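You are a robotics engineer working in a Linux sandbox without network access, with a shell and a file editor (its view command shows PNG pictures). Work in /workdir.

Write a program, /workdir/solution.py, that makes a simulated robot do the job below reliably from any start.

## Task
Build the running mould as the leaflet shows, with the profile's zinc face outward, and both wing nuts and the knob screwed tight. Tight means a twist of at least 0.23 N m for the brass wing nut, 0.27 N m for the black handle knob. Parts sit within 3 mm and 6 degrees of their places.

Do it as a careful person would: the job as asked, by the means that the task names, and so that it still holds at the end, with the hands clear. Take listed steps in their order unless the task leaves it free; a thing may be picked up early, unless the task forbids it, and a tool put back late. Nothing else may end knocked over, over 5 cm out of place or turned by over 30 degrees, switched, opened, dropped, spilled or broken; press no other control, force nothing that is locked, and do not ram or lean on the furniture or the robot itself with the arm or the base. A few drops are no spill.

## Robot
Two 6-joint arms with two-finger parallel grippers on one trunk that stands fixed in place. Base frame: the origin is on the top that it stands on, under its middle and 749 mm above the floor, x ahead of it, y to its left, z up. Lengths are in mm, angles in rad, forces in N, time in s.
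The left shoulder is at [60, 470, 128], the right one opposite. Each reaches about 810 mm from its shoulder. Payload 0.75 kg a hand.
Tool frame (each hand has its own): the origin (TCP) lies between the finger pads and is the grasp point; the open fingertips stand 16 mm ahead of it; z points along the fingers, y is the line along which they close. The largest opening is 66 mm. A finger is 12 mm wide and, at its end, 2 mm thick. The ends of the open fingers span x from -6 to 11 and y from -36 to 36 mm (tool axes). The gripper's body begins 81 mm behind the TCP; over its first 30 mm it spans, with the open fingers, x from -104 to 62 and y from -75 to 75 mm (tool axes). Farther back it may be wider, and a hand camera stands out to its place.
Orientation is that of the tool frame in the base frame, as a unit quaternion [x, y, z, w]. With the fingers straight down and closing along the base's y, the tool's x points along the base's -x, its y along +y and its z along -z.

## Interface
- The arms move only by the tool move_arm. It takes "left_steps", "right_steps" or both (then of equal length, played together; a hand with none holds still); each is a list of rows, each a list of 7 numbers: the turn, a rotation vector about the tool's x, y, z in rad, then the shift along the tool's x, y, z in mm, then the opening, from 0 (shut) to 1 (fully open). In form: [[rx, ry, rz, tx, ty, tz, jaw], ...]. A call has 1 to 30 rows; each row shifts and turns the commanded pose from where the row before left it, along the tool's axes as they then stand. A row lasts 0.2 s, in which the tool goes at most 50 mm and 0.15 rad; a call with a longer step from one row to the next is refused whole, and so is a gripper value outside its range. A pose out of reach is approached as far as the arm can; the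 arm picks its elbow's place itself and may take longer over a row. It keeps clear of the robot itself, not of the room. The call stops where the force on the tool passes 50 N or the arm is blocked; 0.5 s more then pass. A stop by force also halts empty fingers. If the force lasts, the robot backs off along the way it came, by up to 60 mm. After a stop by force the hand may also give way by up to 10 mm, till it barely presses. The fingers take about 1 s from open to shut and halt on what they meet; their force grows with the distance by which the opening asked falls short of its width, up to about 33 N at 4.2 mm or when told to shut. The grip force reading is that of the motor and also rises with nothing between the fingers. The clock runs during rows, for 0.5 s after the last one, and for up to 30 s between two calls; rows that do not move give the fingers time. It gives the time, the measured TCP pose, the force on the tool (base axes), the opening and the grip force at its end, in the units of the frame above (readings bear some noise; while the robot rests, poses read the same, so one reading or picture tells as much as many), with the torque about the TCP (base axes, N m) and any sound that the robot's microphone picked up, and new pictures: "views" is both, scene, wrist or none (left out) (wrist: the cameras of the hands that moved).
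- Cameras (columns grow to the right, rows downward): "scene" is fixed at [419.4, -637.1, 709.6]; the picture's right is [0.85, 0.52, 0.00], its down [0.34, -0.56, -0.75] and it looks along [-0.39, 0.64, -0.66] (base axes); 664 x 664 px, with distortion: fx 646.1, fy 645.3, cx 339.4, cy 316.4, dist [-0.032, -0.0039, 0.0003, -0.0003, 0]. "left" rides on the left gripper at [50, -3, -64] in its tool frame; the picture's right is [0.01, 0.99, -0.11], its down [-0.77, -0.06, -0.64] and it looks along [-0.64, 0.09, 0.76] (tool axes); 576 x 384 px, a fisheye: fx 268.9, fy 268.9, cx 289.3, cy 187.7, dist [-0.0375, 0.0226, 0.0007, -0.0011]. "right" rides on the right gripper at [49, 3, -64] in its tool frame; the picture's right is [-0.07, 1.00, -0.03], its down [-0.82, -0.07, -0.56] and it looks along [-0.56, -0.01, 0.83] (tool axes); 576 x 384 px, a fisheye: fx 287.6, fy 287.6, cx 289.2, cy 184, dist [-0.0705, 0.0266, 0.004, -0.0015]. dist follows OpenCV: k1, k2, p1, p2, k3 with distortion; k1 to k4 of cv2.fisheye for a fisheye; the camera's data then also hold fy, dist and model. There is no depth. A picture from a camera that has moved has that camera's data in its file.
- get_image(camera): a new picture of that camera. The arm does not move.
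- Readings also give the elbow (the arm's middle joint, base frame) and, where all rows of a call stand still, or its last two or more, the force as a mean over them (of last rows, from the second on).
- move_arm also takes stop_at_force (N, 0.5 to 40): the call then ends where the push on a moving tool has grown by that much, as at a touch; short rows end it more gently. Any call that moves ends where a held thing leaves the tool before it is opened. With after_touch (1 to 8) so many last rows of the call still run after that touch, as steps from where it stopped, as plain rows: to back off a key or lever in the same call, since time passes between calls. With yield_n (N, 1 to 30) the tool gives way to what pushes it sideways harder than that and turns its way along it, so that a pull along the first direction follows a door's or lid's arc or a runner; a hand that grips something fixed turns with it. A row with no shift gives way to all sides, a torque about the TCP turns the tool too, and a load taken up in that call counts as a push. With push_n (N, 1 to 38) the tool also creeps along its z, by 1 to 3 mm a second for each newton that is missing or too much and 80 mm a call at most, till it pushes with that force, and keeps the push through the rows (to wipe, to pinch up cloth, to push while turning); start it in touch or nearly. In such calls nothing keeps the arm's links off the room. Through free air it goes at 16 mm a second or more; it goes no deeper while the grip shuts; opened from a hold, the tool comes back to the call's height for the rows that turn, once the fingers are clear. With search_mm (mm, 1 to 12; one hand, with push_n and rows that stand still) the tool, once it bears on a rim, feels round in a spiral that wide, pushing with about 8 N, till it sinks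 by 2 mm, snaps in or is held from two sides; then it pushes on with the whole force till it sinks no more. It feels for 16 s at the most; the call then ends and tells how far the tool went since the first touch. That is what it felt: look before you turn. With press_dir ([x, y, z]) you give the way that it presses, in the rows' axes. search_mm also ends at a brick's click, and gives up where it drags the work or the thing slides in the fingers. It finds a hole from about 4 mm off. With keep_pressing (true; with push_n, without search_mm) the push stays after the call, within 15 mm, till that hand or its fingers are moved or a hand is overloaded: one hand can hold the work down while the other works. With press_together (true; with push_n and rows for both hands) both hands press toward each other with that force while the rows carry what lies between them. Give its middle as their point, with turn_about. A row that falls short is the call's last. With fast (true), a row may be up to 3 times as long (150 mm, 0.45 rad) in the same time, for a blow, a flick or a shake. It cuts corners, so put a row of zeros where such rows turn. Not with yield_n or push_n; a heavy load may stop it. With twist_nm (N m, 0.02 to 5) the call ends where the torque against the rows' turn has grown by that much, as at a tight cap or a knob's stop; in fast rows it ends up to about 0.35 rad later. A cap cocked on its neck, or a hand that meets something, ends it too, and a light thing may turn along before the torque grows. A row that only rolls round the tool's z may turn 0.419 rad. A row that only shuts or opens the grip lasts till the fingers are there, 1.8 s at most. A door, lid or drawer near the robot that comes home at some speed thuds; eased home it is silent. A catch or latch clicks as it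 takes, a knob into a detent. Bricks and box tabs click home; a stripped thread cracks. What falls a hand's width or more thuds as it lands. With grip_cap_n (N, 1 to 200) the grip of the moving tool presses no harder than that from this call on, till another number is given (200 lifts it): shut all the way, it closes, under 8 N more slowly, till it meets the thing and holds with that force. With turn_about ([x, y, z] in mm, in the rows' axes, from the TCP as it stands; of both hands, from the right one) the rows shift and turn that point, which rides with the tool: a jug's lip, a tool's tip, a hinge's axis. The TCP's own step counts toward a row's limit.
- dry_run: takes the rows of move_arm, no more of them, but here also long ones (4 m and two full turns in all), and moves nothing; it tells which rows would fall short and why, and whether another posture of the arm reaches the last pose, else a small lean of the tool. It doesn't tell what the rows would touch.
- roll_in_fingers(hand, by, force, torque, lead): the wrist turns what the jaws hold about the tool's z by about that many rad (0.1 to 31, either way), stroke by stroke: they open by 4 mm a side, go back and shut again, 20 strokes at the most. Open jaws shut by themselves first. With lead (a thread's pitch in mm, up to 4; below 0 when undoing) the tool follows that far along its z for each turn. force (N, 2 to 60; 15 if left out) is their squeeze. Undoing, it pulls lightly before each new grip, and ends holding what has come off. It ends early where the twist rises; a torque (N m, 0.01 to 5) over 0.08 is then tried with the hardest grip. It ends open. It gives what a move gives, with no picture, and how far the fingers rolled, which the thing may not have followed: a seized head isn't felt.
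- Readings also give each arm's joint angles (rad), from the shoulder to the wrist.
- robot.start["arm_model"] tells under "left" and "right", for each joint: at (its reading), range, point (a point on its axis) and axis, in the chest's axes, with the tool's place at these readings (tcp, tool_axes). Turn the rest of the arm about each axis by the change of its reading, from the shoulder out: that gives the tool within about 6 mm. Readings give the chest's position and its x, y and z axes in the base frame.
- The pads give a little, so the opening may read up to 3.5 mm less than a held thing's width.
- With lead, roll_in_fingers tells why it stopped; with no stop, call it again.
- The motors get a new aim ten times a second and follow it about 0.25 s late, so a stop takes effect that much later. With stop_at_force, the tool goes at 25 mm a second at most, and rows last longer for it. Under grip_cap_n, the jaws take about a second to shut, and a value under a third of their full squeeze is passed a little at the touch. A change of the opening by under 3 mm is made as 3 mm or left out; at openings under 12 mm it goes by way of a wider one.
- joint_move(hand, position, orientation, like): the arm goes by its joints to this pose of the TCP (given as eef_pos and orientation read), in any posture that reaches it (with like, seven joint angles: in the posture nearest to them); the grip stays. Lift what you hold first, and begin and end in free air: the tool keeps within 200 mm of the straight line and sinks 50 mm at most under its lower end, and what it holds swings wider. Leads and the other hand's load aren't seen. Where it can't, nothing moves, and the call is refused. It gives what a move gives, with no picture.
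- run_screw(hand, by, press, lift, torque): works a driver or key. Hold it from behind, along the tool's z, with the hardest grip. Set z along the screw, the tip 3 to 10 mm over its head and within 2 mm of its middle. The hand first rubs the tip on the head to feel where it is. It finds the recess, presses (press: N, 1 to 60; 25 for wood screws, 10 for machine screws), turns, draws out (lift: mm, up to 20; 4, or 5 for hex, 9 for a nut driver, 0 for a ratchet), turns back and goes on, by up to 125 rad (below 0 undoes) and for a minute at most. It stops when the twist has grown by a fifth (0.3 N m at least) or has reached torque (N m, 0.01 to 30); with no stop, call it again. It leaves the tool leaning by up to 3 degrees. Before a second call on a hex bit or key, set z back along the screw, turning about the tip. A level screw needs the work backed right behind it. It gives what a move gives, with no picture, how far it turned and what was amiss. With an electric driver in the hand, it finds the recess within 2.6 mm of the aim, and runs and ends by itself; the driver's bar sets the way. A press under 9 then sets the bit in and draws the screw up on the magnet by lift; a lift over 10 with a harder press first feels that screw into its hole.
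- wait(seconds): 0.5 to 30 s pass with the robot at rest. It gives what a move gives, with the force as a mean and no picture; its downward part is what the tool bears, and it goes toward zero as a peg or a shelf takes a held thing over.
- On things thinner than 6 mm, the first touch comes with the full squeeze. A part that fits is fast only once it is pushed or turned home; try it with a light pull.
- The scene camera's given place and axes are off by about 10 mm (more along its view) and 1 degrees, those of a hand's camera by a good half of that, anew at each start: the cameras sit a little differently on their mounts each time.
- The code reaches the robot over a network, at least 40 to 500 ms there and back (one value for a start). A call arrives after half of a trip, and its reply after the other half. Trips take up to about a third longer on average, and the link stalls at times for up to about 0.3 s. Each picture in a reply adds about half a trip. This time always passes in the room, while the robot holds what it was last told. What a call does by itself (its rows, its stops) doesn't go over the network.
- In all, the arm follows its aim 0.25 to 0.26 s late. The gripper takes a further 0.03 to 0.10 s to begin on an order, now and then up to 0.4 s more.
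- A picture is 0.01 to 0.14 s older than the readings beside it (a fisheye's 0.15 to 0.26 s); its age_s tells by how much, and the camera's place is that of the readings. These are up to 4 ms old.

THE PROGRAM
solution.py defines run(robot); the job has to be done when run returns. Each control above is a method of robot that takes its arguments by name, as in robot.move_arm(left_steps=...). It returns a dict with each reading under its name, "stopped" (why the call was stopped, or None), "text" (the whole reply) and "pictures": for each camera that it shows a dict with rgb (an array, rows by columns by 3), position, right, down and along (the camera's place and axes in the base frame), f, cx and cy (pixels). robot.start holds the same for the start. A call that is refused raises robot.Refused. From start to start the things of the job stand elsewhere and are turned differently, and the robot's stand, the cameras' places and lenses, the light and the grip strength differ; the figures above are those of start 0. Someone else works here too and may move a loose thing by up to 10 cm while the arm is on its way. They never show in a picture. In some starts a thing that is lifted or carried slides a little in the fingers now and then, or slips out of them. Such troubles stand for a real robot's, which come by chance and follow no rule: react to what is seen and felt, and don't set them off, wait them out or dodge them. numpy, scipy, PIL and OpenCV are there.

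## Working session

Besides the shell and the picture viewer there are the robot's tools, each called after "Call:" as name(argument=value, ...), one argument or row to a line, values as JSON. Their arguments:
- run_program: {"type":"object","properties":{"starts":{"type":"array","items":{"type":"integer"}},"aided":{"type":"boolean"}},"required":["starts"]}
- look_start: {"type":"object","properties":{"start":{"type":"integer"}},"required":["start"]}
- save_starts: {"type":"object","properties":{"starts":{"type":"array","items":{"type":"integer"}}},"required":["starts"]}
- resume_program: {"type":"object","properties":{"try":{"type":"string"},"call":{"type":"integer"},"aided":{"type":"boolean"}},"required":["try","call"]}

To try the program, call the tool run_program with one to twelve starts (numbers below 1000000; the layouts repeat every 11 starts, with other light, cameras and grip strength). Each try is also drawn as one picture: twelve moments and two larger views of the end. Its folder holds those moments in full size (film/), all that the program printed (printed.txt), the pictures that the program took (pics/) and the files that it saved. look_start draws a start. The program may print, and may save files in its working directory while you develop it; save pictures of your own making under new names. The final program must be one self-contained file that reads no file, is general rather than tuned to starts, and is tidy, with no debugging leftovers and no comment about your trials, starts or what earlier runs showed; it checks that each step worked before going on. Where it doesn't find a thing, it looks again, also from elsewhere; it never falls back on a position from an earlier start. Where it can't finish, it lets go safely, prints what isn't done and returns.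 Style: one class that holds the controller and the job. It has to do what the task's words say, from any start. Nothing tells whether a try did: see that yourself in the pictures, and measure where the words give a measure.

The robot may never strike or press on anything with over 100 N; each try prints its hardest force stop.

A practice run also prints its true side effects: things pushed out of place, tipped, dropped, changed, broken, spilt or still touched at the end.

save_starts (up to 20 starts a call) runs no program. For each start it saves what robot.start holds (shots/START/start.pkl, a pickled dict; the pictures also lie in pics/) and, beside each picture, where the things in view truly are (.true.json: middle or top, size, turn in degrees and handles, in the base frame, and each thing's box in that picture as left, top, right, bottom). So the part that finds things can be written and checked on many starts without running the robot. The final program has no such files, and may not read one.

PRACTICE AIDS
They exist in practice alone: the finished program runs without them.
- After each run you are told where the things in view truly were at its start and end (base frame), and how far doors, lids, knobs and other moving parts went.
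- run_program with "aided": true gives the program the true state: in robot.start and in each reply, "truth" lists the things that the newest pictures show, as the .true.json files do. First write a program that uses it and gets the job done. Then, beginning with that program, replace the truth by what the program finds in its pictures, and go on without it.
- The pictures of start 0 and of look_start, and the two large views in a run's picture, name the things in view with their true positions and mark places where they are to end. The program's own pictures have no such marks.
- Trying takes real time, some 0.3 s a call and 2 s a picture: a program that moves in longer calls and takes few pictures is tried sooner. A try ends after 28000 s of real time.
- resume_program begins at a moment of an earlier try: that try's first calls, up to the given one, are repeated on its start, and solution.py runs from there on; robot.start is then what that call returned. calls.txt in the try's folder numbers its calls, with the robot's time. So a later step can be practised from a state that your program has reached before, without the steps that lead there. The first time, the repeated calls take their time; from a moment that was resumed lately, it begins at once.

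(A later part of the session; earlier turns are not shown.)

```bash
cd /workdir && ls && ls src dev && wc -l src/*.py
```

```text
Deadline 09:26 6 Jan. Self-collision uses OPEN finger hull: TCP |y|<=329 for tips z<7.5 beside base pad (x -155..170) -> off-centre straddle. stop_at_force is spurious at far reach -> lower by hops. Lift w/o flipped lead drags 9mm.
Thread torque rises ~0.3-0.8 Nm/rad after seat. Troubles seen: start19 stock slid 10mm; start12 plate left fingers twice at end of lift (fell back in slot).
[ctx6] Recovery state machine written (14_build.build/recover), confirm/drop_to_rest/press, withdraw, company. src_ctx5 = backup before it. dev/rel.py RUN = offline post-release test.
029 (22-32 aided): done 23,24,26,27,29,30,32. 22 nut beside mould not graspable; 25 plate dropped flat (listed as side effect if left lying); 28 brace at (-3,-334) no plan; 31 knob fell on mould.
Slides (dev/slides.py): only slipper/stock/plate/knob, along gravity 5-33mm, often at the lift; 25's plate+stock had slid at lift unseen (own view) -> need drop hypotheses + regrip, deeper holds. Knob tilt estimate drifts (true 6-10deg) -> fix model.
029_31: knob did NOT slip out; my holding() threshold (width-5) was too tight and recovery dropped it. Plate slide is unobservable in own view -> watcher at pick. Plan: regrip in place after slide.
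[ctx7] src_ctx6 = backup at start of ctx7
030: drag by fingertips works. build.sh strips self.note lines (plain build).
031 (33-43 aided): 11/11 built, no side effects; mishaps recovered in 33,34,35,38,39,43
./sh.sh RUN from to [exclude-regex] = log excerpt
dev/chk.py < lines 'start sl(4) st(4) pl(4) pin(3) br(4) br(4) nu(3) nu(3) kn(3)' = offsets in slipper frame. Leaflet order identical on 9 starts.
031: stock skews up to 1.5deg in slot -> knob up to 4.2mm off in slipper frame (42). TODO square it; plate hold deeper (z=50, release 33); recheck holding after views; block+plate support threshold
032: after all tight, centring knob with jaws turns the whole mould (skew stays). overlook+measure gives skew to 0.1mm
added lock_square/square_up/skew/ease (first nut), plate hold z=50 release 33
034: skew is torque driven when helper holds brace near knob (+4 after tighten, back to 0 after ease)
2nd nut changes skew too (sigma 1.5), knob hardly -> clamp weak; try squaring last by rolling slipper with wrist while other holds knob
035: all tight -> joint firm to 0.7Nm. first nut locks low brace; stud then has +-1.3 play. -> helper holds SLIPPER for nuts + lock_square loop
036: helper on slipper end -> skew <=1.0 x4; square_up works. Next: cut memory peak (eval may run 12 parallel in 4GB)
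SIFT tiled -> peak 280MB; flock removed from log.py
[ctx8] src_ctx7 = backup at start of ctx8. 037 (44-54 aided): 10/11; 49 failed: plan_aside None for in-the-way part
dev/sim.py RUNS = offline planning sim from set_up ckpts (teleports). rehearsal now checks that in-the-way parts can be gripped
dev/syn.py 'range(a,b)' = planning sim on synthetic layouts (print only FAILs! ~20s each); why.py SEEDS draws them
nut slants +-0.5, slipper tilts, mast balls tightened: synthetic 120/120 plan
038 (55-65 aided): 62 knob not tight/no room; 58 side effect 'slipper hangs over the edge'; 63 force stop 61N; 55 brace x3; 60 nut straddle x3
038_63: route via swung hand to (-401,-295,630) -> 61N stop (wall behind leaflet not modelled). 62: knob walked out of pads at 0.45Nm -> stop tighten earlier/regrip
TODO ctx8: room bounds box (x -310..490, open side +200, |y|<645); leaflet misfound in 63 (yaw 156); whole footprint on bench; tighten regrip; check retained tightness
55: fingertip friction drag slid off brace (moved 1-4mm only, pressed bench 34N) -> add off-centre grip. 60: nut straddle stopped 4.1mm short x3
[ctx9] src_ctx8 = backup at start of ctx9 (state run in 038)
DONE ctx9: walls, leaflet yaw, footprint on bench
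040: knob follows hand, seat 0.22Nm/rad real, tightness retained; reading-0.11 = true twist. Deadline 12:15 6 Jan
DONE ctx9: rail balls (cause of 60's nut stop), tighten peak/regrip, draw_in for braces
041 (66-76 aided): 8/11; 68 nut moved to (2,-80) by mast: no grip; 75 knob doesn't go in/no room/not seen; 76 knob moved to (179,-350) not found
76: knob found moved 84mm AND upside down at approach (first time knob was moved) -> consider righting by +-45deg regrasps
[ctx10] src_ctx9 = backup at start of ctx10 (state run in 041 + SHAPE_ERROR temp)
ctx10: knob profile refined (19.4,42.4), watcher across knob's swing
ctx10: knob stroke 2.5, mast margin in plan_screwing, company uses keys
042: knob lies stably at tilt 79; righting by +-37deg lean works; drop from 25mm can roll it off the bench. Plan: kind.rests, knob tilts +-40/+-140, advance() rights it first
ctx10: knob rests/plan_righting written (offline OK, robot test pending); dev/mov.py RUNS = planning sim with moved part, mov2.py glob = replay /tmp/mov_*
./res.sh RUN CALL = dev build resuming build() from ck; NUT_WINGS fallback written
build.sh
dev
dev.sh
lg.sh
pics
res.sh
runs
sh.sh
shots
solution.py
src
src_ctx4
src_ctx5
src_ctx6
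src_ctx7
src_ctx8
src_ctx9
src_old
start0
dev:
B_004_start10.pkl
B_004_start2.pkl
J_004_start10.pkl
J_004_start2.pkl
__pycache__
a.png
a0.png
a6.png
all.py
b.png
ba.py
ba_004_start10.pkl
ba_004_start2.pkl
c.png
c2.py
c_004_start10.pkl
c_004_start2.pkl
cal.py
cal0.pkl
cal1.pkl
cal10.pkl
cal2.pkl
cal3.pkl
cal4.pkl
cal5.pkl
cal6.pkl
cal7.pkl
cal8.pkl
cal9.pkl
chk.py
common.py
ctl.py
ctl2.py
ctl3.py
dbg.py
design.py
det.py
dims.py
dims2.py
dry.py
dry2.py
dryD.pkl
e1.py
e2.py
e3.py
found0.pkl
found1.pkl
found10.pkl
found2.pkl
found3.pkl
found4.pkl
found5.pkl
found6.pkl
found7.pkl
found8.pkl
found9.pkl
h.py
hull.py
ins.py
k1.py
k2.py
k3.py
k4.py
k5.py
k6.py
k7.py
kin.py
lay.py
leaf.py
leaf2.py
lock0
lock1
lock2
log.py
m1.txt
m2.txt
mast.py
mem.py
mem2.py
mem3.py
mos.py
mov.py
mov2.py
n1.py
n2.py
nutmap.py
o1.txt
o2.txt
ortho.py
pba.py
pba_004_start10.pkl
pba_004_start2.pkl
pic.py
r1.py
r2.py
r3.py
r4.py
r5.py
r6.py
rel.py
rob.py
s1.txt
s2.txt
sc0.png
sc1.png
sc2.png
sim.py
site_.py
sites.sh
skew.py
skew2.py
slides.py
sub.py
syn.py
t.py
t1.py
t2.py
t3.py
t4.py
t49.py
t5.py
t6.py
t7.py
t8.py
t81.py
t9.py
v.py
why.py
y1.txt
y2.txt
z.py

src:
00_head.py
01_geom.py
02_shapes.py
03_edges.py
04_calib.py
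05_job.py
10_motion.py
11_sight.py
12_plan.py
13_hand.py
14_build.py
99_run.py
    19 src/00_head.py
   175 src/01_geom.py
   163 src/02_shapes.py
   234 src/03_edges.py
   122 src/04_calib.py
    99 src/05_job.py
   198 src/10_motion.py
   211 src/11_sight.py
   246 src/12_plan.py
   424 src/13_hand.py
   148 src/14_build.py
     3 src/99_run.py
  2042 total
```

```bash
cd /workdir && cat dev.sh build.sh res.sh lg.sh sh.sh; cat dev/r1.py; cat dev/chk.py
```

```text
#!/bin/sh
# dev.sh body.py : sources + hooks + a dev run()
cd /workdir && cat src/*.py dev/dbg.py dev/log.py "$1" > solution.py && python3 -c "import ast;ast.parse(open('solution.py').read())"
#!/bin/sh
cd /workdir && cat src/*.py | grep -v '^ *self\.note(' > solution.py && python3 -c "import ast;ast.parse(open('solution.py').read())" && ! grep -n 'note(' solution.py
#!/bin/sh
# res.sh RUN CALL [template]: dev build that resumes build() from a checkpoint
cd /workdir && sed "s/RUN/$1/;s/CALL/$2/" ${3:-dev/r5.py} > /tmp/r.py && ./dev.sh /tmp/r.py
#!/bin/sh
grep -vE "${2:-settle}" /workdir/runs/$1/log.txt | cut -c1-200 | sed -E 's/(settle \[[^]]*\] \[[^]]*\]).*\]/\1/;'
#!/bin/sh
awk -v a=$2 -v b=$3 '{n=($1=="!"||$1=="?"||$1=="refused")?$2:$1; if(n+0>=a&&n+0<=b)print}' /workdir/runs/$1/log.txt | grep -vE "${4:-settle}" | cut -c1-190
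def run(robot):
    m=MouldBuilder(Spy(robot))
    try: m.build()
    except Exception:
        import traceback;t=traceback.format_exc();print(t.splitlines()[-1]);open('err.txt','a').write(t)
        ckpt(m,'failed')
    import resource;m.note('rss',resource.getrusage(0).ru_maxrss//1024)
"""stdin: start, slipper xyz yaw, stock xyz yaw, plate xyz yaw, pin xyz, brace xyz yaw x2, nut xyz x2, knob xyz"""
from h import *
for line in sys.stdin:
    v=list(map(float,line.replace(',',' ').split()));s=int(v[0]);sc=truth(s%11)[1];v=v[1:];P=[]
    for n in (4,4,4,3,4,4,3,3,3): P.append(np.array(v[:n]));v=v[n:]
    sl,st,pl,pin,b1,b2,n1,n2,kn=P
    if b1[2]>b2[2]: b1,b2=b2,b1
    if n1[2]>n2[2]: n1,n2=n2,n1
    d=n2-n1;yaw=np.degrees(np.arctan2(d[1],d[0]))-90;yaw=sl[3]+np.clip((yaw-sl[3]+180)%360-180,-.5,.5)
    T=at(*sl[:3],np.radians(yaw))@at(z=-60*sc);out=[]
    for nm,p,ideal,a in (('st',st,(92.5,-7,60.5),0),('pl',pl,(119.7,-12,57.5),0),('pin',pin,(0,0,63.85),0),('b1',b1,(82.5,-44,91),28.07),('b2',b2,(82.5,44,103),-28.07),('n1',n1,(0,-88,106.5),0),('n2',n2,(0,88,118.5),0),('kn',kn,(165,0,136.5),0)):
        o=carry(inv(T),p[:3])-sc*np.array(ideal);w=360 if nm in('st','pl') else 180
        out.append('%s %.1f'%(nm,norm(o))+('(%.1f,%.1f,%.1f)'%tuple(o) if norm(o)>1.8 else '')+('/%.0f°'%((p[3]-yaw-a+w/2)%w-w/2) if len(p)>3 else ''))
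    print(s,*out)
```

```bash
cd /workdir && cp -r src src_ctx10 && cat src/00_head.py src/02_shapes.py src/05_job.py
```

```text
"""Builds the plasterer's running mould.

The hand cameras first calibrate both arms on the grain of the bench. Every part is then found
and followed by fitting the edges of its shape to the pictures, on the bench and in the fingers.
Lengths are in mm, angles in rad, and poses are 4 x 4 matrices in the base frame.
"""
from contextlib import suppress
from itertools import islice, product
from types import SimpleNamespace as Record

import cv2
import numpy as np
from numpy.linalg import inv, norm
from scipy.spatial import ConvexHull
from scipy.spatial.distance import cdist
from scipy.spatial.transform import Rotation

RANDOM = np.random.default_rng(0)

# ---------------------------------------------------------------- shapes


def box(xs, ys, zs):
    return np.array(list(product(xs, ys, zs)), float)


def prism(outline, half):
    """An outline in x and z, drawn out along y."""
    return np.array([(x, y, z) for x, z in outline for y in (-half, half)], float)


def turned(profile, x=0.0, y=0.0):
    """A profile of (radius, z), turned about an upright axis."""
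    angles = np.arange(24) * np.pi / 12
    return np.array([(x + r * np.cos(a), y + r * np.sin(a), z) for r, z in profile for a in angles])


def stud(x, y, foot, top):
    return turned([(3, foot), (3, top - 1.5), (2, top)], x, y)


def shape(pieces, holes=(), spacing=3.0, crease=0.45):
    """A solid made of convex pieces, with sample points along its edges and its holes' rims.

    An edge that bends by less than the crease shows only where it is the solid's outline."""
    hulls = [ConvexHull(piece) for piece in pieces]
    planes = [np.unique(hull.equations.round(4), axis=0) for hull in hulls]
    rows = []
    for hull in hulls:
        for face, k in product(range(len(hull.simplices)), range(3)):
            other = hull.neighbors[face, k]
            one, two = hull.equations[face, :3], hull.equations[other, :3]
            if face < other and one @ two < 0.9995:
                a, b = hull.points[np.delete(hull.simplices[face], k)]
                count = max(1, round(norm(b - a) / spacing))
                rows += [(a + (b - a) * (i + 0.5) / count, unit(b - a), one, two) for i in range(count)]
    rows = np.array(rows)
    rounded = (rows[:, 2] * rows[:, 3]).sum(1) > np.cos(crease)
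    angles = (np.arange(24)[:, None, None] + 0.5) * np.pi / 12
    probes = rows[:, 0] + 0.2 * (np.cos(angles) * rows[:, 2] + np.sin(angles) * np.cross(rows[:, 1], rows[:, 2]))
    buried = np.any([(probes @ p[:, :3].T + p[:, 3] < 0).all(2) for p in planes], 0).sum(0)
    real = (buried < 24) & (rounded | (buried != 12))
    rows, rounded = list(rows[real]), list(rounded[real])
    for centre, radius, normal in holes:
        side = np.roll(normal, 1)
        for a in angles.ravel():
            spoke = np.cos(a) * side + np.sin(a) * np.cross(normal, side)
            rows.append((centre + radius * spoke, np.cross(normal, spoke), normal, normal))
            rounded.append(False)
    rows, corners = np.array(rows, float), np.vstack(pieces)
    spots = rows[np.unique(rows[:, 0] // (4 * spacing), axis=0, return_index=True)[1], 0]
    return Record(pieces=pieces, planes=planes, points=rows[:, 0], tangents=rows[:, 1], normals=rows[:, 2:],
                  rounded=np.array(rounded), spots=spots, low=corners.min(0), high=corners.max(0),
                  boxes=np.array([(piece.min(0), piece.max(0)) for piece in pieces]))


def resized(solid, scale):
    lengths = {key: scale * getattr(solid, key) for key in ("points", "spots", "low", "high", "boxes")}
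    return Record(**{**vars(solid), **lengths, "planes": [planes * (1, 1, 1, scale) for planes in solid.planes]})


def middle(thing):
    return carry(thing.pose, (thing.solid.low + thing.solid.high) / 2)


def among(thing, things):
    return any(thing is other for other in things)


def cloud(solid, pose):
    """Small balls along a solid's edges."""
    return np.hstack([carry(pose, solid.spots), np.ones((len(solid.spots), 1))])


def apart(balls, others):
    return (cdist(balls[:, :3], others[:, :3]) - others[:, 3] - balls[:, 3:]).min()


def distance_to(thing, points):
    """Distance of each point from the boxes round a thing's pieces."""
    local = ((points - thing.pose[:3, 3]) @ thing.pose[:3, :3])[:, None]
    outside = np.maximum(thing.solid.boxes[:, 0] - local, local - thing.solid.boxes[:, 1])
    return (norm(outside.clip(0), axis=2) + outside.max(2).clip(None, 0)).min(1)


def blocked(solid, points, eye, margin):
    """Which lines of sight from the points to the eye pass through the solid (all in its frame)."""
    ray = eye - points + 1e-9
    a, b = (solid.low - margin - points) / ray, (solid.high + margin - points) / ray
    near = np.flatnonzero(np.minimum(a, b).max(1).clip(0) < np.maximum(a, b).min(1).clip(None, 1))
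    hit = np.zeros(len(points), bool)
    for planes in solid.planes if len(near) else ():
        start = points[near] @ planes[:, :3].T + planes[:, 3] - margin
        rate = ray[near] @ planes[:, :3].T + 1e-12
        cross = -start / rate
        hit[near] |= np.where(rate < 0, cross, 0).max(1).clip(0) < np.where(rate > 0, cross, 1).min(1).clip(None, 1)
    return hit


TOP, LAP, BRACE = 85.0, 45.0, 12.0    # top of slipper and stock, floor of their joint, a brace's thickness
STUD_X, STUD_Y, HOLES = 165.0, 88.0, 93.5
UP = np.array([0.0, 0.0, 1.0])


def slipper_shape():
    half = prism([(9.7, LAP), (110, LAP), (110, TOP - 6), (104, TOP), (11.8, TOP), (9.7, TOP - 4)], 20)[:, (1, 0, 2)]
    return shape([box((-20, 20), (-110, 110), (0, LAP)), half, half * (1, -1, 1),
                  box((-18, 18), (70.5, 104), (TOP, TOP + BRACE)),
                  stud(0, -STUD_Y, TOP, 108), stud(0, STUD_Y, TOP + BRACE, 120)])


def stock_shape():
    spans = [(-42, 0, -21, 0), (-21, LAP, 21, LAP), (21, 0, 48, 0), (48, 21, 131, 59), (131, 59, 149, 59),
             (149, 59, 174, 39), (174, 39, 188, 10), (188, 10, 196, 0.1), (196, 0, 226, 0)]
    board = [prism([(a, u), (b, v), (b, TOP), (a, TOP)], 9) for a, u, b, v in spans]
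    lips = [np.vstack([box(xs, (-23, -15), (0, 75)), box(xs, (-23, -17.7), (80,))])
            for xs in ((23.5, 42.5), (197, 216))]
    spacers = [box(xs, (-15, -9), (0, 80)) for xs in ((23.5, 32), (207.5, 216))]
    return shape(board + lips + spacers + [stud(STUD_X, 0, TOP, 121)], [((0, 0, TOP), 4, UP)])


def plate_shape():
    spans = [(-85.5, 0, -75, 0), (-75, 12, -20, 19), (-20, 19, -3, 25), (-3, 25, 11.5, 42), (11.5, 50, 26, 50),
             (26, 42, 44, 37), (44, 37, 59, 23), (59, 23, 70, 4), (70, 0, 85.5, 0)]
    sheet = [prism([(a, u), (b, v), (b, 80), (a, 80)], 2.5) for a, u, b, v in spans]
    return shape(sheet + [box((-68, -36), (-2.5, 2.5), (80, 107))],
                 [((-52, 2.5 * side, 97.5), 3.5, np.array([0.0, side, 0.0])) for side in (-1, 1)])


def nut_shape():
    wing = prism([(4.5, 0.5), (8, 0.5), (15.8, 9), (15.8, 19), (11, 19), (4.5, 9)], 2)
    return shape([turned([(8, 0), (8, 9)]), wing, wing * (-1, 1, 1)], [((0, 0, 9), 2.8, UP)], 1.2)


def knob_shape():
    neck, ball = [(11.7, 0), (11.7, 16), (11, 22.2)], [(11, 22.2), (16.9, 31.2), (19.4, 42.4), (15.2, 51.3), (4, 55.3)]
    return shape([turned(neck), turned(ball)], spacing=2.0, crease=1.0)


def finger_shape(side):
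    blade = [(x, y, 15.5) for x in (-2, 9) for y in (0, 2.5)]
    blade += [(-10.5, 6, -42), (25.5, 6, -42), (-10.5, 21, -42), (23, 21, -42)]
    knuckle = [(-13, 9.4, -75), (31, 7.3, -55), (-13, 32, -75), (24, 32, -46), (27, 32, -62), (-13, 32, -46)]
    return shape([np.array(piece, float) * (1, side, 1) for piece in (blade, blade[4:] + knuckle)])


SHAPES = {
    "slipper": slipper_shape(),
    "stock": stock_shape(),
    "plate": plate_shape(),
    "pin": shape([turned([(2.2, 0), (3.85, 4), (3.85, 58)]), turned([(8.85, 58), (8.85, 73.7)])], spacing=2.0),
    "brace": shape([box((-107.5, 107.5), (-13, 13), (0, BRACE))], [((x, 0, BRACE), 3.75, UP) for x in (-HOLES, HOLES)]),
    "nut": nut_shape(),
    "knob": knob_shape(),
    "block": shape([box((-115, 115), (-22, 22), (0, 24))]),
}
ARM_BASE = shape([box((-100, 100), (-45, 45), (-128, -120)), box((-72, 72), (-72, 72), (-128, -120)),
                  box((-58, 58), (-58, 58), (-128, 35)), box((-182, 0), (-42, 42), (-128, -50))], spacing=50)
LEAFLET, LEAFLET_LEAN = shape([box((-230, 230), (0, 80), (0, 325))], spacing=50), rigid(rot(0, -0.6), (0, 0, 0))
FINGERS = {side: finger_shape(side) for side in (-1, 1)}


# ---------------------------------------------------------------- the job

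HALF_TURNS, ANY_TURN = np.arange(2) * np.pi, np.arange(12) * np.pi / 6
AWAY = at(z=-1000)
WALLS = np.array([(-320, -655), (510, 655)])    # the corners of the space over the bench to which the arms keep
TILTS = (0, 10, -10, 20, -20, 30, -30)          # in degrees


def kind(rim, least, foot=0, rests=((0, 0),), guesses=(0,), width=0, mass=0, holds=(), spins=HALF_TURNS, slants=(0,),
         tilts=TILTS, alike=(0,), beyond=0, hover=38, keys=((0, 0, 0),), fork=0, stroke=0):
    """How a kind of part is found and held.

    rim: the height of the edges that it is sought by; least: the support that shows it to be there;
    foot: the height at which it stands; rests: the leans at which it stays, each with how high its foot is then;
    guesses: the turns that its rim doesn't tell apart; holds: where it is pinched, with the hand at one of the spins
    or a slant off it and at one of the tilts, and with the fingertips so far beyond;
    hover: how high over its hold the hand takes aim; alike: the turns that leave it as it was;
    keys: the points that have to meet their places in the mould;
    fork: the play of the jaws that spin it; stroke: how far they turn at a time."""
    return Record(**locals())


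KINDS = {
    "brace": kind(BRACE, 0.55, width=26, mass=0.04, holds=[(x, 0, 1.5) for x in (0, 20, -20, 40, -40, 62, -62)],
                  alike=HALF_TURNS, keys=[(-HOLES, 0, 0), (HOLES, 0, 0)]),
    "slipper": kind(TOP, 0.45, guesses=HALF_TURNS, width=40, mass=0.4, holds=[(0, 0, 34)], hover=50,
                    spins=HALF_TURNS + np.pi / 2),
    "stock": kind(TOP, 0.45, guesses=HALF_TURNS, width=18, mass=0.15, holds=[(x, 0, 52) for x in (90, 78, 102)],
                  keys=[(0, 0, 0), (0, 0, LAP)]),
    "block": kind(24, 0.45),
    "pin": kind(73.7, 0.5, foot=4, width=17.7, mass=0.01, holds=[(0, 0, 60)], spins=ANY_TURN, alike=ANY_TURN),
    "plate": kind(80, 0.35, foot=4, width=5, mass=0.06, holds=[(-7, 0, 50)], hover=50, keys=[(-82, 0, 0), (82, 0, 0)]),
    "knob": kind(42.4, 0.45, width=38, mass=0.04, holds=[(0, 0, 42)], spins=ANY_TURN, alike=ANY_TURN,
                 rests=[(0, 0), (1.39, 11.5), (np.pi, 55.3)], tilts=TILTS + (40, -40, 80, -80, 110, -110, 140, -140),
                 beyond=13, fork=-5.5, stroke=2.5),
    "nut": kind(9, 0.3, guesses=ANY_TURN[:6], width=16, mass=0.02, holds=[(0, 0, 1)], slants=(0, 0.5, -0.5),
                alike=ANY_TURN, fork=2.5, stroke=np.pi + 0.3),
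}
KIT = ("brace", "brace", "slipper", "stock", "block", "pin", "plate", "knob", "nut", "nut")
BRACE_SIDES = kind(BRACE, 0.55, width=54, holds=list(product((0, 30, -30, 60, -60), (14.5, -14.5), (3,))))
BRACE_BACK = kind(BRACE, 0.55, width=54, holds=[(x, 0, BRACE) for x in (0, 25, -25, 48, -48, 68, -68)],
                  spins=HALF_TURNS + np.pi / 2)
SLIPPER_ENDS = kind(TOP, 0.45, width=40, holds=[(0, y, 66) for y in (100, -100, 40, -40)], spins=HALF_TURNS + np.pi / 2)
STOCK_STUD = kind(TOP, 0.45, width=6, holds=[(STUD_X, 0, TOP + 2 * BRACE + 3)])
NUT_WINGS = kind(19, 0.3, width=4, holds=[(14, 0, 10), (-14, 0, 10)], slants=(0, 0.35, -0.35, 0.7, -0.7))
KNOB_TIPPED = rigid(rot(1, np.pi - 1.4), (0, 0, 26.5))    # how an upturned knob is let go, to come to lie on its side


def new_part(name, scale, pose=at()):
    return Record(name=name, kind=KINDS[name], solid=resized(SHAPES[name], scale), pose=pose)


def place(parts, poses):
    for part, pose in zip(parts, poses):
        part.pose = pose


def fallen(part):
    return part.pose[2, 2] < 0.7


def at_rest(part, bench, scale):
    """The nearest pose in which a part stays on the bench."""
    x, y, z = part.pose[:3, 2]
    lean, heading = np.arctan2(np.hypot(x, y), z), rot(2, np.arctan2(y, x))
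    stable, height = min(part.kind.rests, key=lambda rest: abs(rest[0] - lean))
    turn = Rotation.from_matrix(heading @ rot(1, stable - lean) @ heading.T @ part.pose[:3, :3])
    return rigid(turn.as_matrix(), (*part.pose[:2, 3], bench + scale * (part.kind.foot + height)))


def price(plan):
    return plan.cost if plan else np.inf


def cheapest(plans):
    return min(plans, key=price, default=None)


def brace_seat(side, z):
    return at(STUD_X / 2, side * STUD_Y / 2, z, np.arctan2(-side * STUD_Y, STUD_X))


def stage(name, kind, seat, hosts, entries, aside=0.0, release=0.0, twist=0.0):
    """One of the leaflet's steps after the slipper.

    seat: the part's pose in the mould; hosts: what carries its two ends (0 the slipper, 1 the stock); entries: the
    heights over the seat at which it enters something; aside: how far toward a chamfer it is aimed; release: the
    height from which it slides home by itself; twist: how tight it is screwed, in N m."""
    return Record(**locals())


STEPS = [stage("stock", "stock", at(), (0, 0), (TOP, TOP - LAP)),
         stage("pin", "pin", at(z=TOP - 58), (1, 1), (58,)),
         stage("profile plate", "plate", at(119.7, -12, 4), (1, 1), (81,), aside=-1, release=33),
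         stage("low brace", "brace", brace_seat(-1, TOP), (0, 1), (36, 23)),
         stage("high brace", "brace", brace_seat(1, TOP + BRACE), (0, 1), (24,)),
         stage("low wing nut", "nut", at(0, -STUD_Y, TOP + BRACE), (0, 0), (11,), twist=0.23),
         stage("high wing nut", "nut", at(0, STUD_Y, TOP + 2 * BRACE), (0, 0), (11,), twist=0.23),
         stage("knob", "knob", at(STUD_X, 0, TOP + 2 * BRACE), (1, 1), (12,), twist=0.27)]
```

```bash
cd /workdir && cat src/11_sight.py src/14_build.py
```

```text
    # ------------------------------------------------------------ sight

    def imagine(self, arm, q):
        """The view from a posture, without its picture."""
        other = self.other(arm)
        balls = np.vstack([MAST_BALLS, self.balls(arm, q)[-10:], self.balls(other, self.joints(other))[-21:]])
        return Record(arm=arm, lens=arm.lens, mask=arm.field, slope=None, gap=self.gap(arm),
                      T=arm.base @ forward(q) @ arm.mount, doubt=np.repeat([0.5, 0.0015], 3), balls=balls,
                      screens=self.fixtures + fingers(self.tool(other), self.gap(other)))

    def look(self, arm):
        self.reply = self.robot.wait(seconds=0.5)
        arm.lens = self.robot.get_image(camera=arm.name)["pictures"][arm.name]
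        view = self.imagine(arm, true_joints(arm.errors, joint_readings(arm, arm.lens), arm.load))
        prepare(view)
        return view

    def vantages(self, arm, target, distance, rise, count):
        """Free postures from which a hand's camera faces a target, within these distances and elevations."""
        arm.field = open_field(arm.lens, arm.mount, self.gap(arm))
        found = []
        for attempt in range(4000):
            along = rot(2, RANDOM.uniform(0, 2 * np.pi)) @ rot(1, RANDOM.uniform(*rise))[:, 0]
            right = unit(np.cross(along, UP))
            turn = np.column_stack([right, np.cross(along, right), along]) @ rot(2, RANDOM.uniform(0, 2 * np.pi))
            eye = target - along * (RANDOM.uniform(*distance) + attempt / 40)
            q = self.posture(arm, rigid(turn @ rot(0, -0.25), eye) @ inv(arm.mount))
            if q is not None and q[2] > 0.6 and abs(q[3]) < 1.7 and self.clearance(arm, q) > MARGIN + 8:
                found.append(q)
                if len(found) == count:
                    break
        return found

    def visit(self, arm, postures):
        """Goes to the first of the postures to which there is a way."""
        for q in postures[:4]:
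            route = self.route(arm, q)
            if route:
                self.glide(arm, route)
                return True
        return False

    def resting(self, parts, shift=2.0, turn=0.015, give=1.0):
        """Parts that stand on the bench together, as a body to fit."""
        base = parts[0]
        foot = self.bench + self.scale * base.kind.foot
        level = at_rest(base, self.bench, self.scale) @ inv(base.pose)
        place(parts, [level @ part.pose for part in parts])
        lean = 0.02 if base.kind.foot else 0.0015 * give
        turn *= 12 if base.name == "nut" or abs(base.pose[2, 2]) < 0.7 else 1
        return Record(parts=parts, pivot=at(*middle(base)[:2], foot, yaw_of(base.pose)), step=np.zeros(6),
                      spread=np.array([shift, shift, 0.5 * give, lean, lean, turn]), loose=np.array([1, 1, 0, 0, 0, 1]))

    def gripped(self, arm, swing=0.05, sunk=0.0):
        """The part in a hand, as a body to fit: it may slide and swing between the pads."""
        arm.held.pose = at(z=-sunk) @ self.tool(arm) @ arm.grip
        spread = np.array([2, 0.5, 2, 0.015, swing, 0.15 if arm.held.name == "nut" else 0.015])
        return Record(parts=[arm.held], pivot=self.tool(arm) @ PADS, step=np.zeros(6), spread=spread,
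                      loose=np.array([0.5, 0, 0.5, 0, 1, 0]))

    def follow(self, views, body):
        """Fits a body near where it is believed to be; returns how well the pictures bear that out."""
        start, results = [part.pose for part in body.parts], []
        for smears in ((), (3, 1.5, 1)):
            place(body.parts, start)
            hunt(views, body, self.parts, smears)
            fit(views, [body], self.parts)
            results.append((support(views, body.parts, self.parts), [part.pose for part in body.parts], body.step))
        merit, poses, body.step = max(results, key=first)
        place(body.parts, poses)
        return merit

    def track(self, views, body):
        """Follows a body, seeking ever more widely till it is well borne out; returns whether it was found."""
        start, spread, least = [part.pose for part in body.parts], body.spread, body.parts[0].kind.least
        results = [(0.75 * least, start, np.zeros(6))]
        for width in (1, 3, 3, 7, 7):
            body.spread = spread * width**body.loose
            merit = self.follow(views, body) - 0.02 * (width - 1)
            results.append((merit, [part.pose for part in body.parts], body.step))
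            place(body.parts, start)
            if merit > 1.4 * least:
                break
        _, poses, body.step = max(results, key=first)
        place(body.parts, poses)
        return poses is not start

    def guesses(self, parts, views, low, high):
        """Lists of poses at which the first of these parts may stand, the likeliest first."""
        part = parts[0]
        foot = self.bench + self.scale * part.kind.foot
        if part.name == "plate":
            block = self.named("block")[0]
            yield [block.pose @ at(x * self.scale, 0, 0, turn) for x in (-15, 15) for turn in HALF_TURNS]
            return
        rivals = self.fixtures + [other for other in self.parts if not among(other, parts) and not other.kind.foot
                                  and not (part.kind.foot and other.name == "block")]

        def free(pose):
            centre = middle(Record(solid=part.solid, pose=pose))
            return norm(centre[:2]) > 45 and all(distance_to(thing, centre[None]) > 4 for thing in rivals)

        def search(lean, height):
            rest = rigid(rot(1, lean), (foot + self.scale * height) * UP)
            turns = ANY_TURN if 0 < lean < np.pi else part.kind.guesses
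            return sightings(views, part.solid, self.scale * part.kind.rim, rest, low, high, turns)

        for found in zip(*(search(*rest) for rest in part.kind.rests)):
            if poses := list(filter(free, sum(found, []))):
                yield poses

    def find(self, parts, views, low=(-230, -460), high=(410, 460)):
        """Seeks parts that stand together in a rectangle of the bench; returns whether they are there."""
        best, least = (-1, [part.pose for part in parts]), parts[0].kind.least
        for poses in islice(self.guesses(parts, views, low, high), 6):
            for pose in poses:
                near = sorted(views, key=lambda view: norm(view.T[:2, 3] - pose[:2, 3]))[:12]
                place(parts, [pose @ inv(parts[0].pose) @ part.pose for part in parts])
                best = max(best, (self.follow(near, self.resting(parts)), [part.pose for part in parts]), key=first)
            if best[0] > 1.4 * least:
                break
        place(parts, best[1])
        return best[0] > least

    def gauge(self, views):
        """Finds the size of the parts, roughly, by a brace."""
        brace, trials = new_part("brace", 1), []
        for (pose,) in list(islice(self.guesses([brace], views, (-230, -460), (410, 460)), 2)):
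            for scale in np.arange(0.88, 1.13, 0.02):
                brace = new_part("brace", scale, pose)
                body = self.resting([brace])
                body.spread[0] = 8
                hunt(views, body, [])
                trials.append((support(views, [brace], []), scale))
        self.scale = max(trials, default=(0, 1.0))[1]

    def overlook(self, target, distance=(260, 320), rise=(1.05, 1.5)):
        """Views of a place from several sides, taken by the nearest free hand."""
        arm = min(self.arms, key=lambda arm: (arm.held is not None, norm(arm.base[:3, 3] - target)))
        if not self.other(arm).held:
            self.park(self.other(arm))
        views = []

        def novelty(q):
            eye = arm.base @ forward(q) @ arm.mount
            return min((norm((eye - view.T)[:3, 3]) for view in views), default=0)

        for _ in range(4):
            if self.visit(arm, sorted(self.vantages(arm, target, distance, rise, 12), key=novelty, reverse=True)):
                views.append(self.look(arm))
        return views

    def close_up(self, part):
        return self.overlook(middle(part), (130, 200), (0.5, 1.1))

    def relocate(self, parts):
        """Looks for parts that may have been moved together: where they were, round that place, all over the bench."""
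        centre = middle(parts[0])[:2]
        views = self.overlook(np.r_[centre, 30])
        if not (self.follow(views, self.resting(parts)) > 1.2 * parts[0].kind.least
                or self.find(parts, views, centre - 270, centre + 270) or self.find(parts, self.survey())):
            raise RuntimeError(f"the {parts[0].name} is nowhere to be seen")

    def survey(self):
        views = []
        for arm in [arm for arm in self.arms if not arm.held]:
            self.stand_back()
            for q in SURVEY * arm.mirror:
                if self.clearance(arm, q) > 10 and self.visit(arm, [q]):
                    views.append(self.look(arm))
                    views[-1].bracket = inv(self.reading(arm)) @ camera_pose(arm.lens)
        self.stand_back()
        return views

    def calibrate(self, views):
        """Finds the arms' errors, the bench, and the leaflet at its wall; returns whether the grain sufficed."""
        for arm in self.arms:
            seats = [differ(view.bracket, arm.bracket) for view in views if view.arm is arm]
            arm.bracket = nudge(arm.bracket, np.median(seats, 0))
        self.bench, marks = adjust(self.arms, views)
        if len(marks) < 500:
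            return False
        self.bench_edges = ConvexHull(marks).equations
        for arm in self.arms:
            arm.q = self.joints(arm)
        for view in views:
            prepare(view)
            view.doubt = np.repeat([0.1, 0.0003], 3)
        foot = leaflet_foot(views, self.bench)
        self.fixtures[2:] = [Record(solid=LEAFLET, pose=foot @ LEAFLET_LEAN)]
        self.walls = WALLS + ([(0, 0), (200, 0)] if foot[0, 3] < 0 else [(-200, 0), (0, 0)])
        return True

    def take_stock(self, views):
        """Finds all parts and their size."""
        self.parts = []
        self.gauge(views)
        for name in KIT:
            part = new_part(name, self.scale)
            if not self.find([part], views):
                self.relocate([part])
            self.parts.append(part)
        large = [part for part in self.parts if part.name in ("brace", "slipper", "stock")]
        self.scale *= fit(views, [self.resting([part]) for part in large], self.parts, resize=True)[1]
        for part in self.parts:
            part.solid = resized(SHAPES[part.name], self.scale)
        fit(views, [self.resting([part]) for part in self.parts], self.parts)

    def named(self, name):
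        return [part for part in self.parts if part.name == name and not among(part, self.mould)]

    # ------------------------------------------------------------ the build

    def set_up(self):
        for arm in self.arms:
            self.hop(arm, arm.q)
        views = self.survey()
        if not self.calibrate(views):
            raise RuntimeError("the bench's grain doesn't show")
        self.take_stock(views)

    def shift(self, plan):
        """Moves a part to another place on the bench."""
        if plan is None:
            raise RuntimeError("no hand can move a part that has to be moved")
        plan.part.kind = plan.touch
        self.take(plan)
        self.put_down(plan.arm, plan.seat)
        plan.part.kind = KINDS[plan.part.name]

    def lay_slipper(self):
        site, slipper = self.choose_site(), self.named("slipper")[0]
        for part in filter(self.in_the_way, self.parts):
            self.shift(self.plan_aside(part))
        if site is not slipper.pose:
            self.shift(self.plan(slipper, [site]))
        self.mould = [slipper]
        self.stake_out(slipper.pose)

    def fetch(self, step):
        """Picks up a part for a step, if need be after moving it to where a hand can take it to its seat."""
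        parts = self.named(step.kind)
        braces = [part for part in parts if part.name == "brace"]
        for attempt in range(4):
            if plan := cheapest(self.plan_step(step, part) for part in parts):
                return self.take(plan)
            liftable = [part for part in parts if part.name == "nut" or self.plan(part, [part.pose])]
            if plan := cheapest(self.plan_aside(part, step) for part in liftable):
                self.shift(plan)
            elif plan := cheapest(self.plan_touch(part, BRACE_SIDES, [part.pose]) for part in braces):
                self.draw_in(plan)
            elif plan := cheapest(self.plan_drag(part, step) for part in braces):
                self.drag(plan)
        raise RuntimeError(f"the {step.name} is out of reach")

    def set_on(self, step):
        """Brings a part to a step's seat and leaves it there."""
        if not any(arm.held for arm in self.arms):
            self.fetch(step)
        plan = self.errand
        self.insert(step, plan)
        self.let_go(plan.arm)
        if self.confirm(plan.arm, step, plan.part):
            return plan.part
        if not step.twist and abs(self.offsets(step, plan.part)[:, :2]).max() < 4:
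            self.press(plan)
        raise RuntimeError(f"the {step.name} didn't sit right")

    def mount(self, step):
        there = [part for part in self.named(step.kind) if self.in_place(step, part)]
        part = there[0] if there else self.set_on(step)
        if step.twist and self.mould[-1].name == "brace":
            self.lock_square(step, part)
        elif step.twist:
            self.screw(step, part)
        self.mould.append(part)

    def advance(self):
        """Does the next piece of the job."""
        if len(self.parts) < len(KIT):
            self.set_up()
        elif fallen(knob := self.named("knob")[0]) and not any(arm.held for arm in self.arms):
            self.shift(self.plan_righting(knob))
        elif not self.mould:
            self.lay_slipper()
        else:
            self.mount(STEPS[len(self.mould) - 1])
        self.errand = None

    # ------------------------------------------------------------ mishaps

    def free_hands(self):
        for arm in self.arms:
            arm.mishaps.append(self.tool(arm))
            held = self.holding(arm)
            self.hop(arm, self.joints(arm))
            if held:
                self.withdraw(arm)
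            elif arm.opening < OPEN or self.clearance(arm, arm.q) < MARGIN:
                self.let_go(arm)
        self.stand_back()

    def put_back(self):
        if self.errand and self.errand.arm.held:
            self.put_down(self.errand.arm, self.errand.home)

    def lay_down(self):
        for arm in filter(self.holding, self.arms):
            self.lower(arm, self.bench + TIPS, 8)
            self.let_go(arm)

    def retrieve(self, part):
        """Looks where the mould is, and where a part has got to that is in no hand."""
        part.kind = KINDS[part.name]
        parts = self.company(part)
        if among(parts[0], self.mould):
            self.relocate(parts)
            if self.drop_to_rest(STEPS[len(self.mould) - 1], part, self.close_up(part)):
                return
        elif self.mould:
            self.relocate(self.mould)
        for name in ("block", "pin", "plate") if part.kind.foot else ():
            for thing in self.named(name):
                self.relocate([thing])
        if not part.kind.foot:
            self.relocate([part])

    def recover(self):
        """Gets from a mishap to where the present piece of the job can be begun again."""
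        self.free_hands()
        plan = self.errand
        if plan and plan.arm.held and plan.home[2, 3] < self.bench + 2.5 and not plan.part.kind.foot:
            self.put_back()
        if plan and plan.arm.held:
            self.relocate(self.mould)
            self.check_grip(plan.arm)
        elif plan:
            self.retrieve(plan.part)
            self.mould = self.mould if len(self.mould) > 1 else []

    def build(self):
        """Does the job piece by piece, and lets go safely if one keeps failing."""
        faults, mishaps = (RuntimeError, ValueError, self.robot.Refused), 0
        while len(self.mould) <= len(STEPS) and mishaps < 8:
            try:
                if mishaps:
                    self.recover()
                self.advance()
                mishaps = 0
            except faults as fault:
                print(f"Mishap: {fault}.")
                self.note("MISHAP", fault)
                mishaps += 1
        for action in [self.free_hands, self.put_back, self.lay_down] * bool(mishaps) + [self.stand_back] * 2:
            with suppress(*faults):
                action()
        undone = (["slipper"] + [step.name for step in STEPS])[len(self.mould):]
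        print(f"Not done: {', '.join(undone)}." if undone else "The running mould is built and screwed tight.")
```

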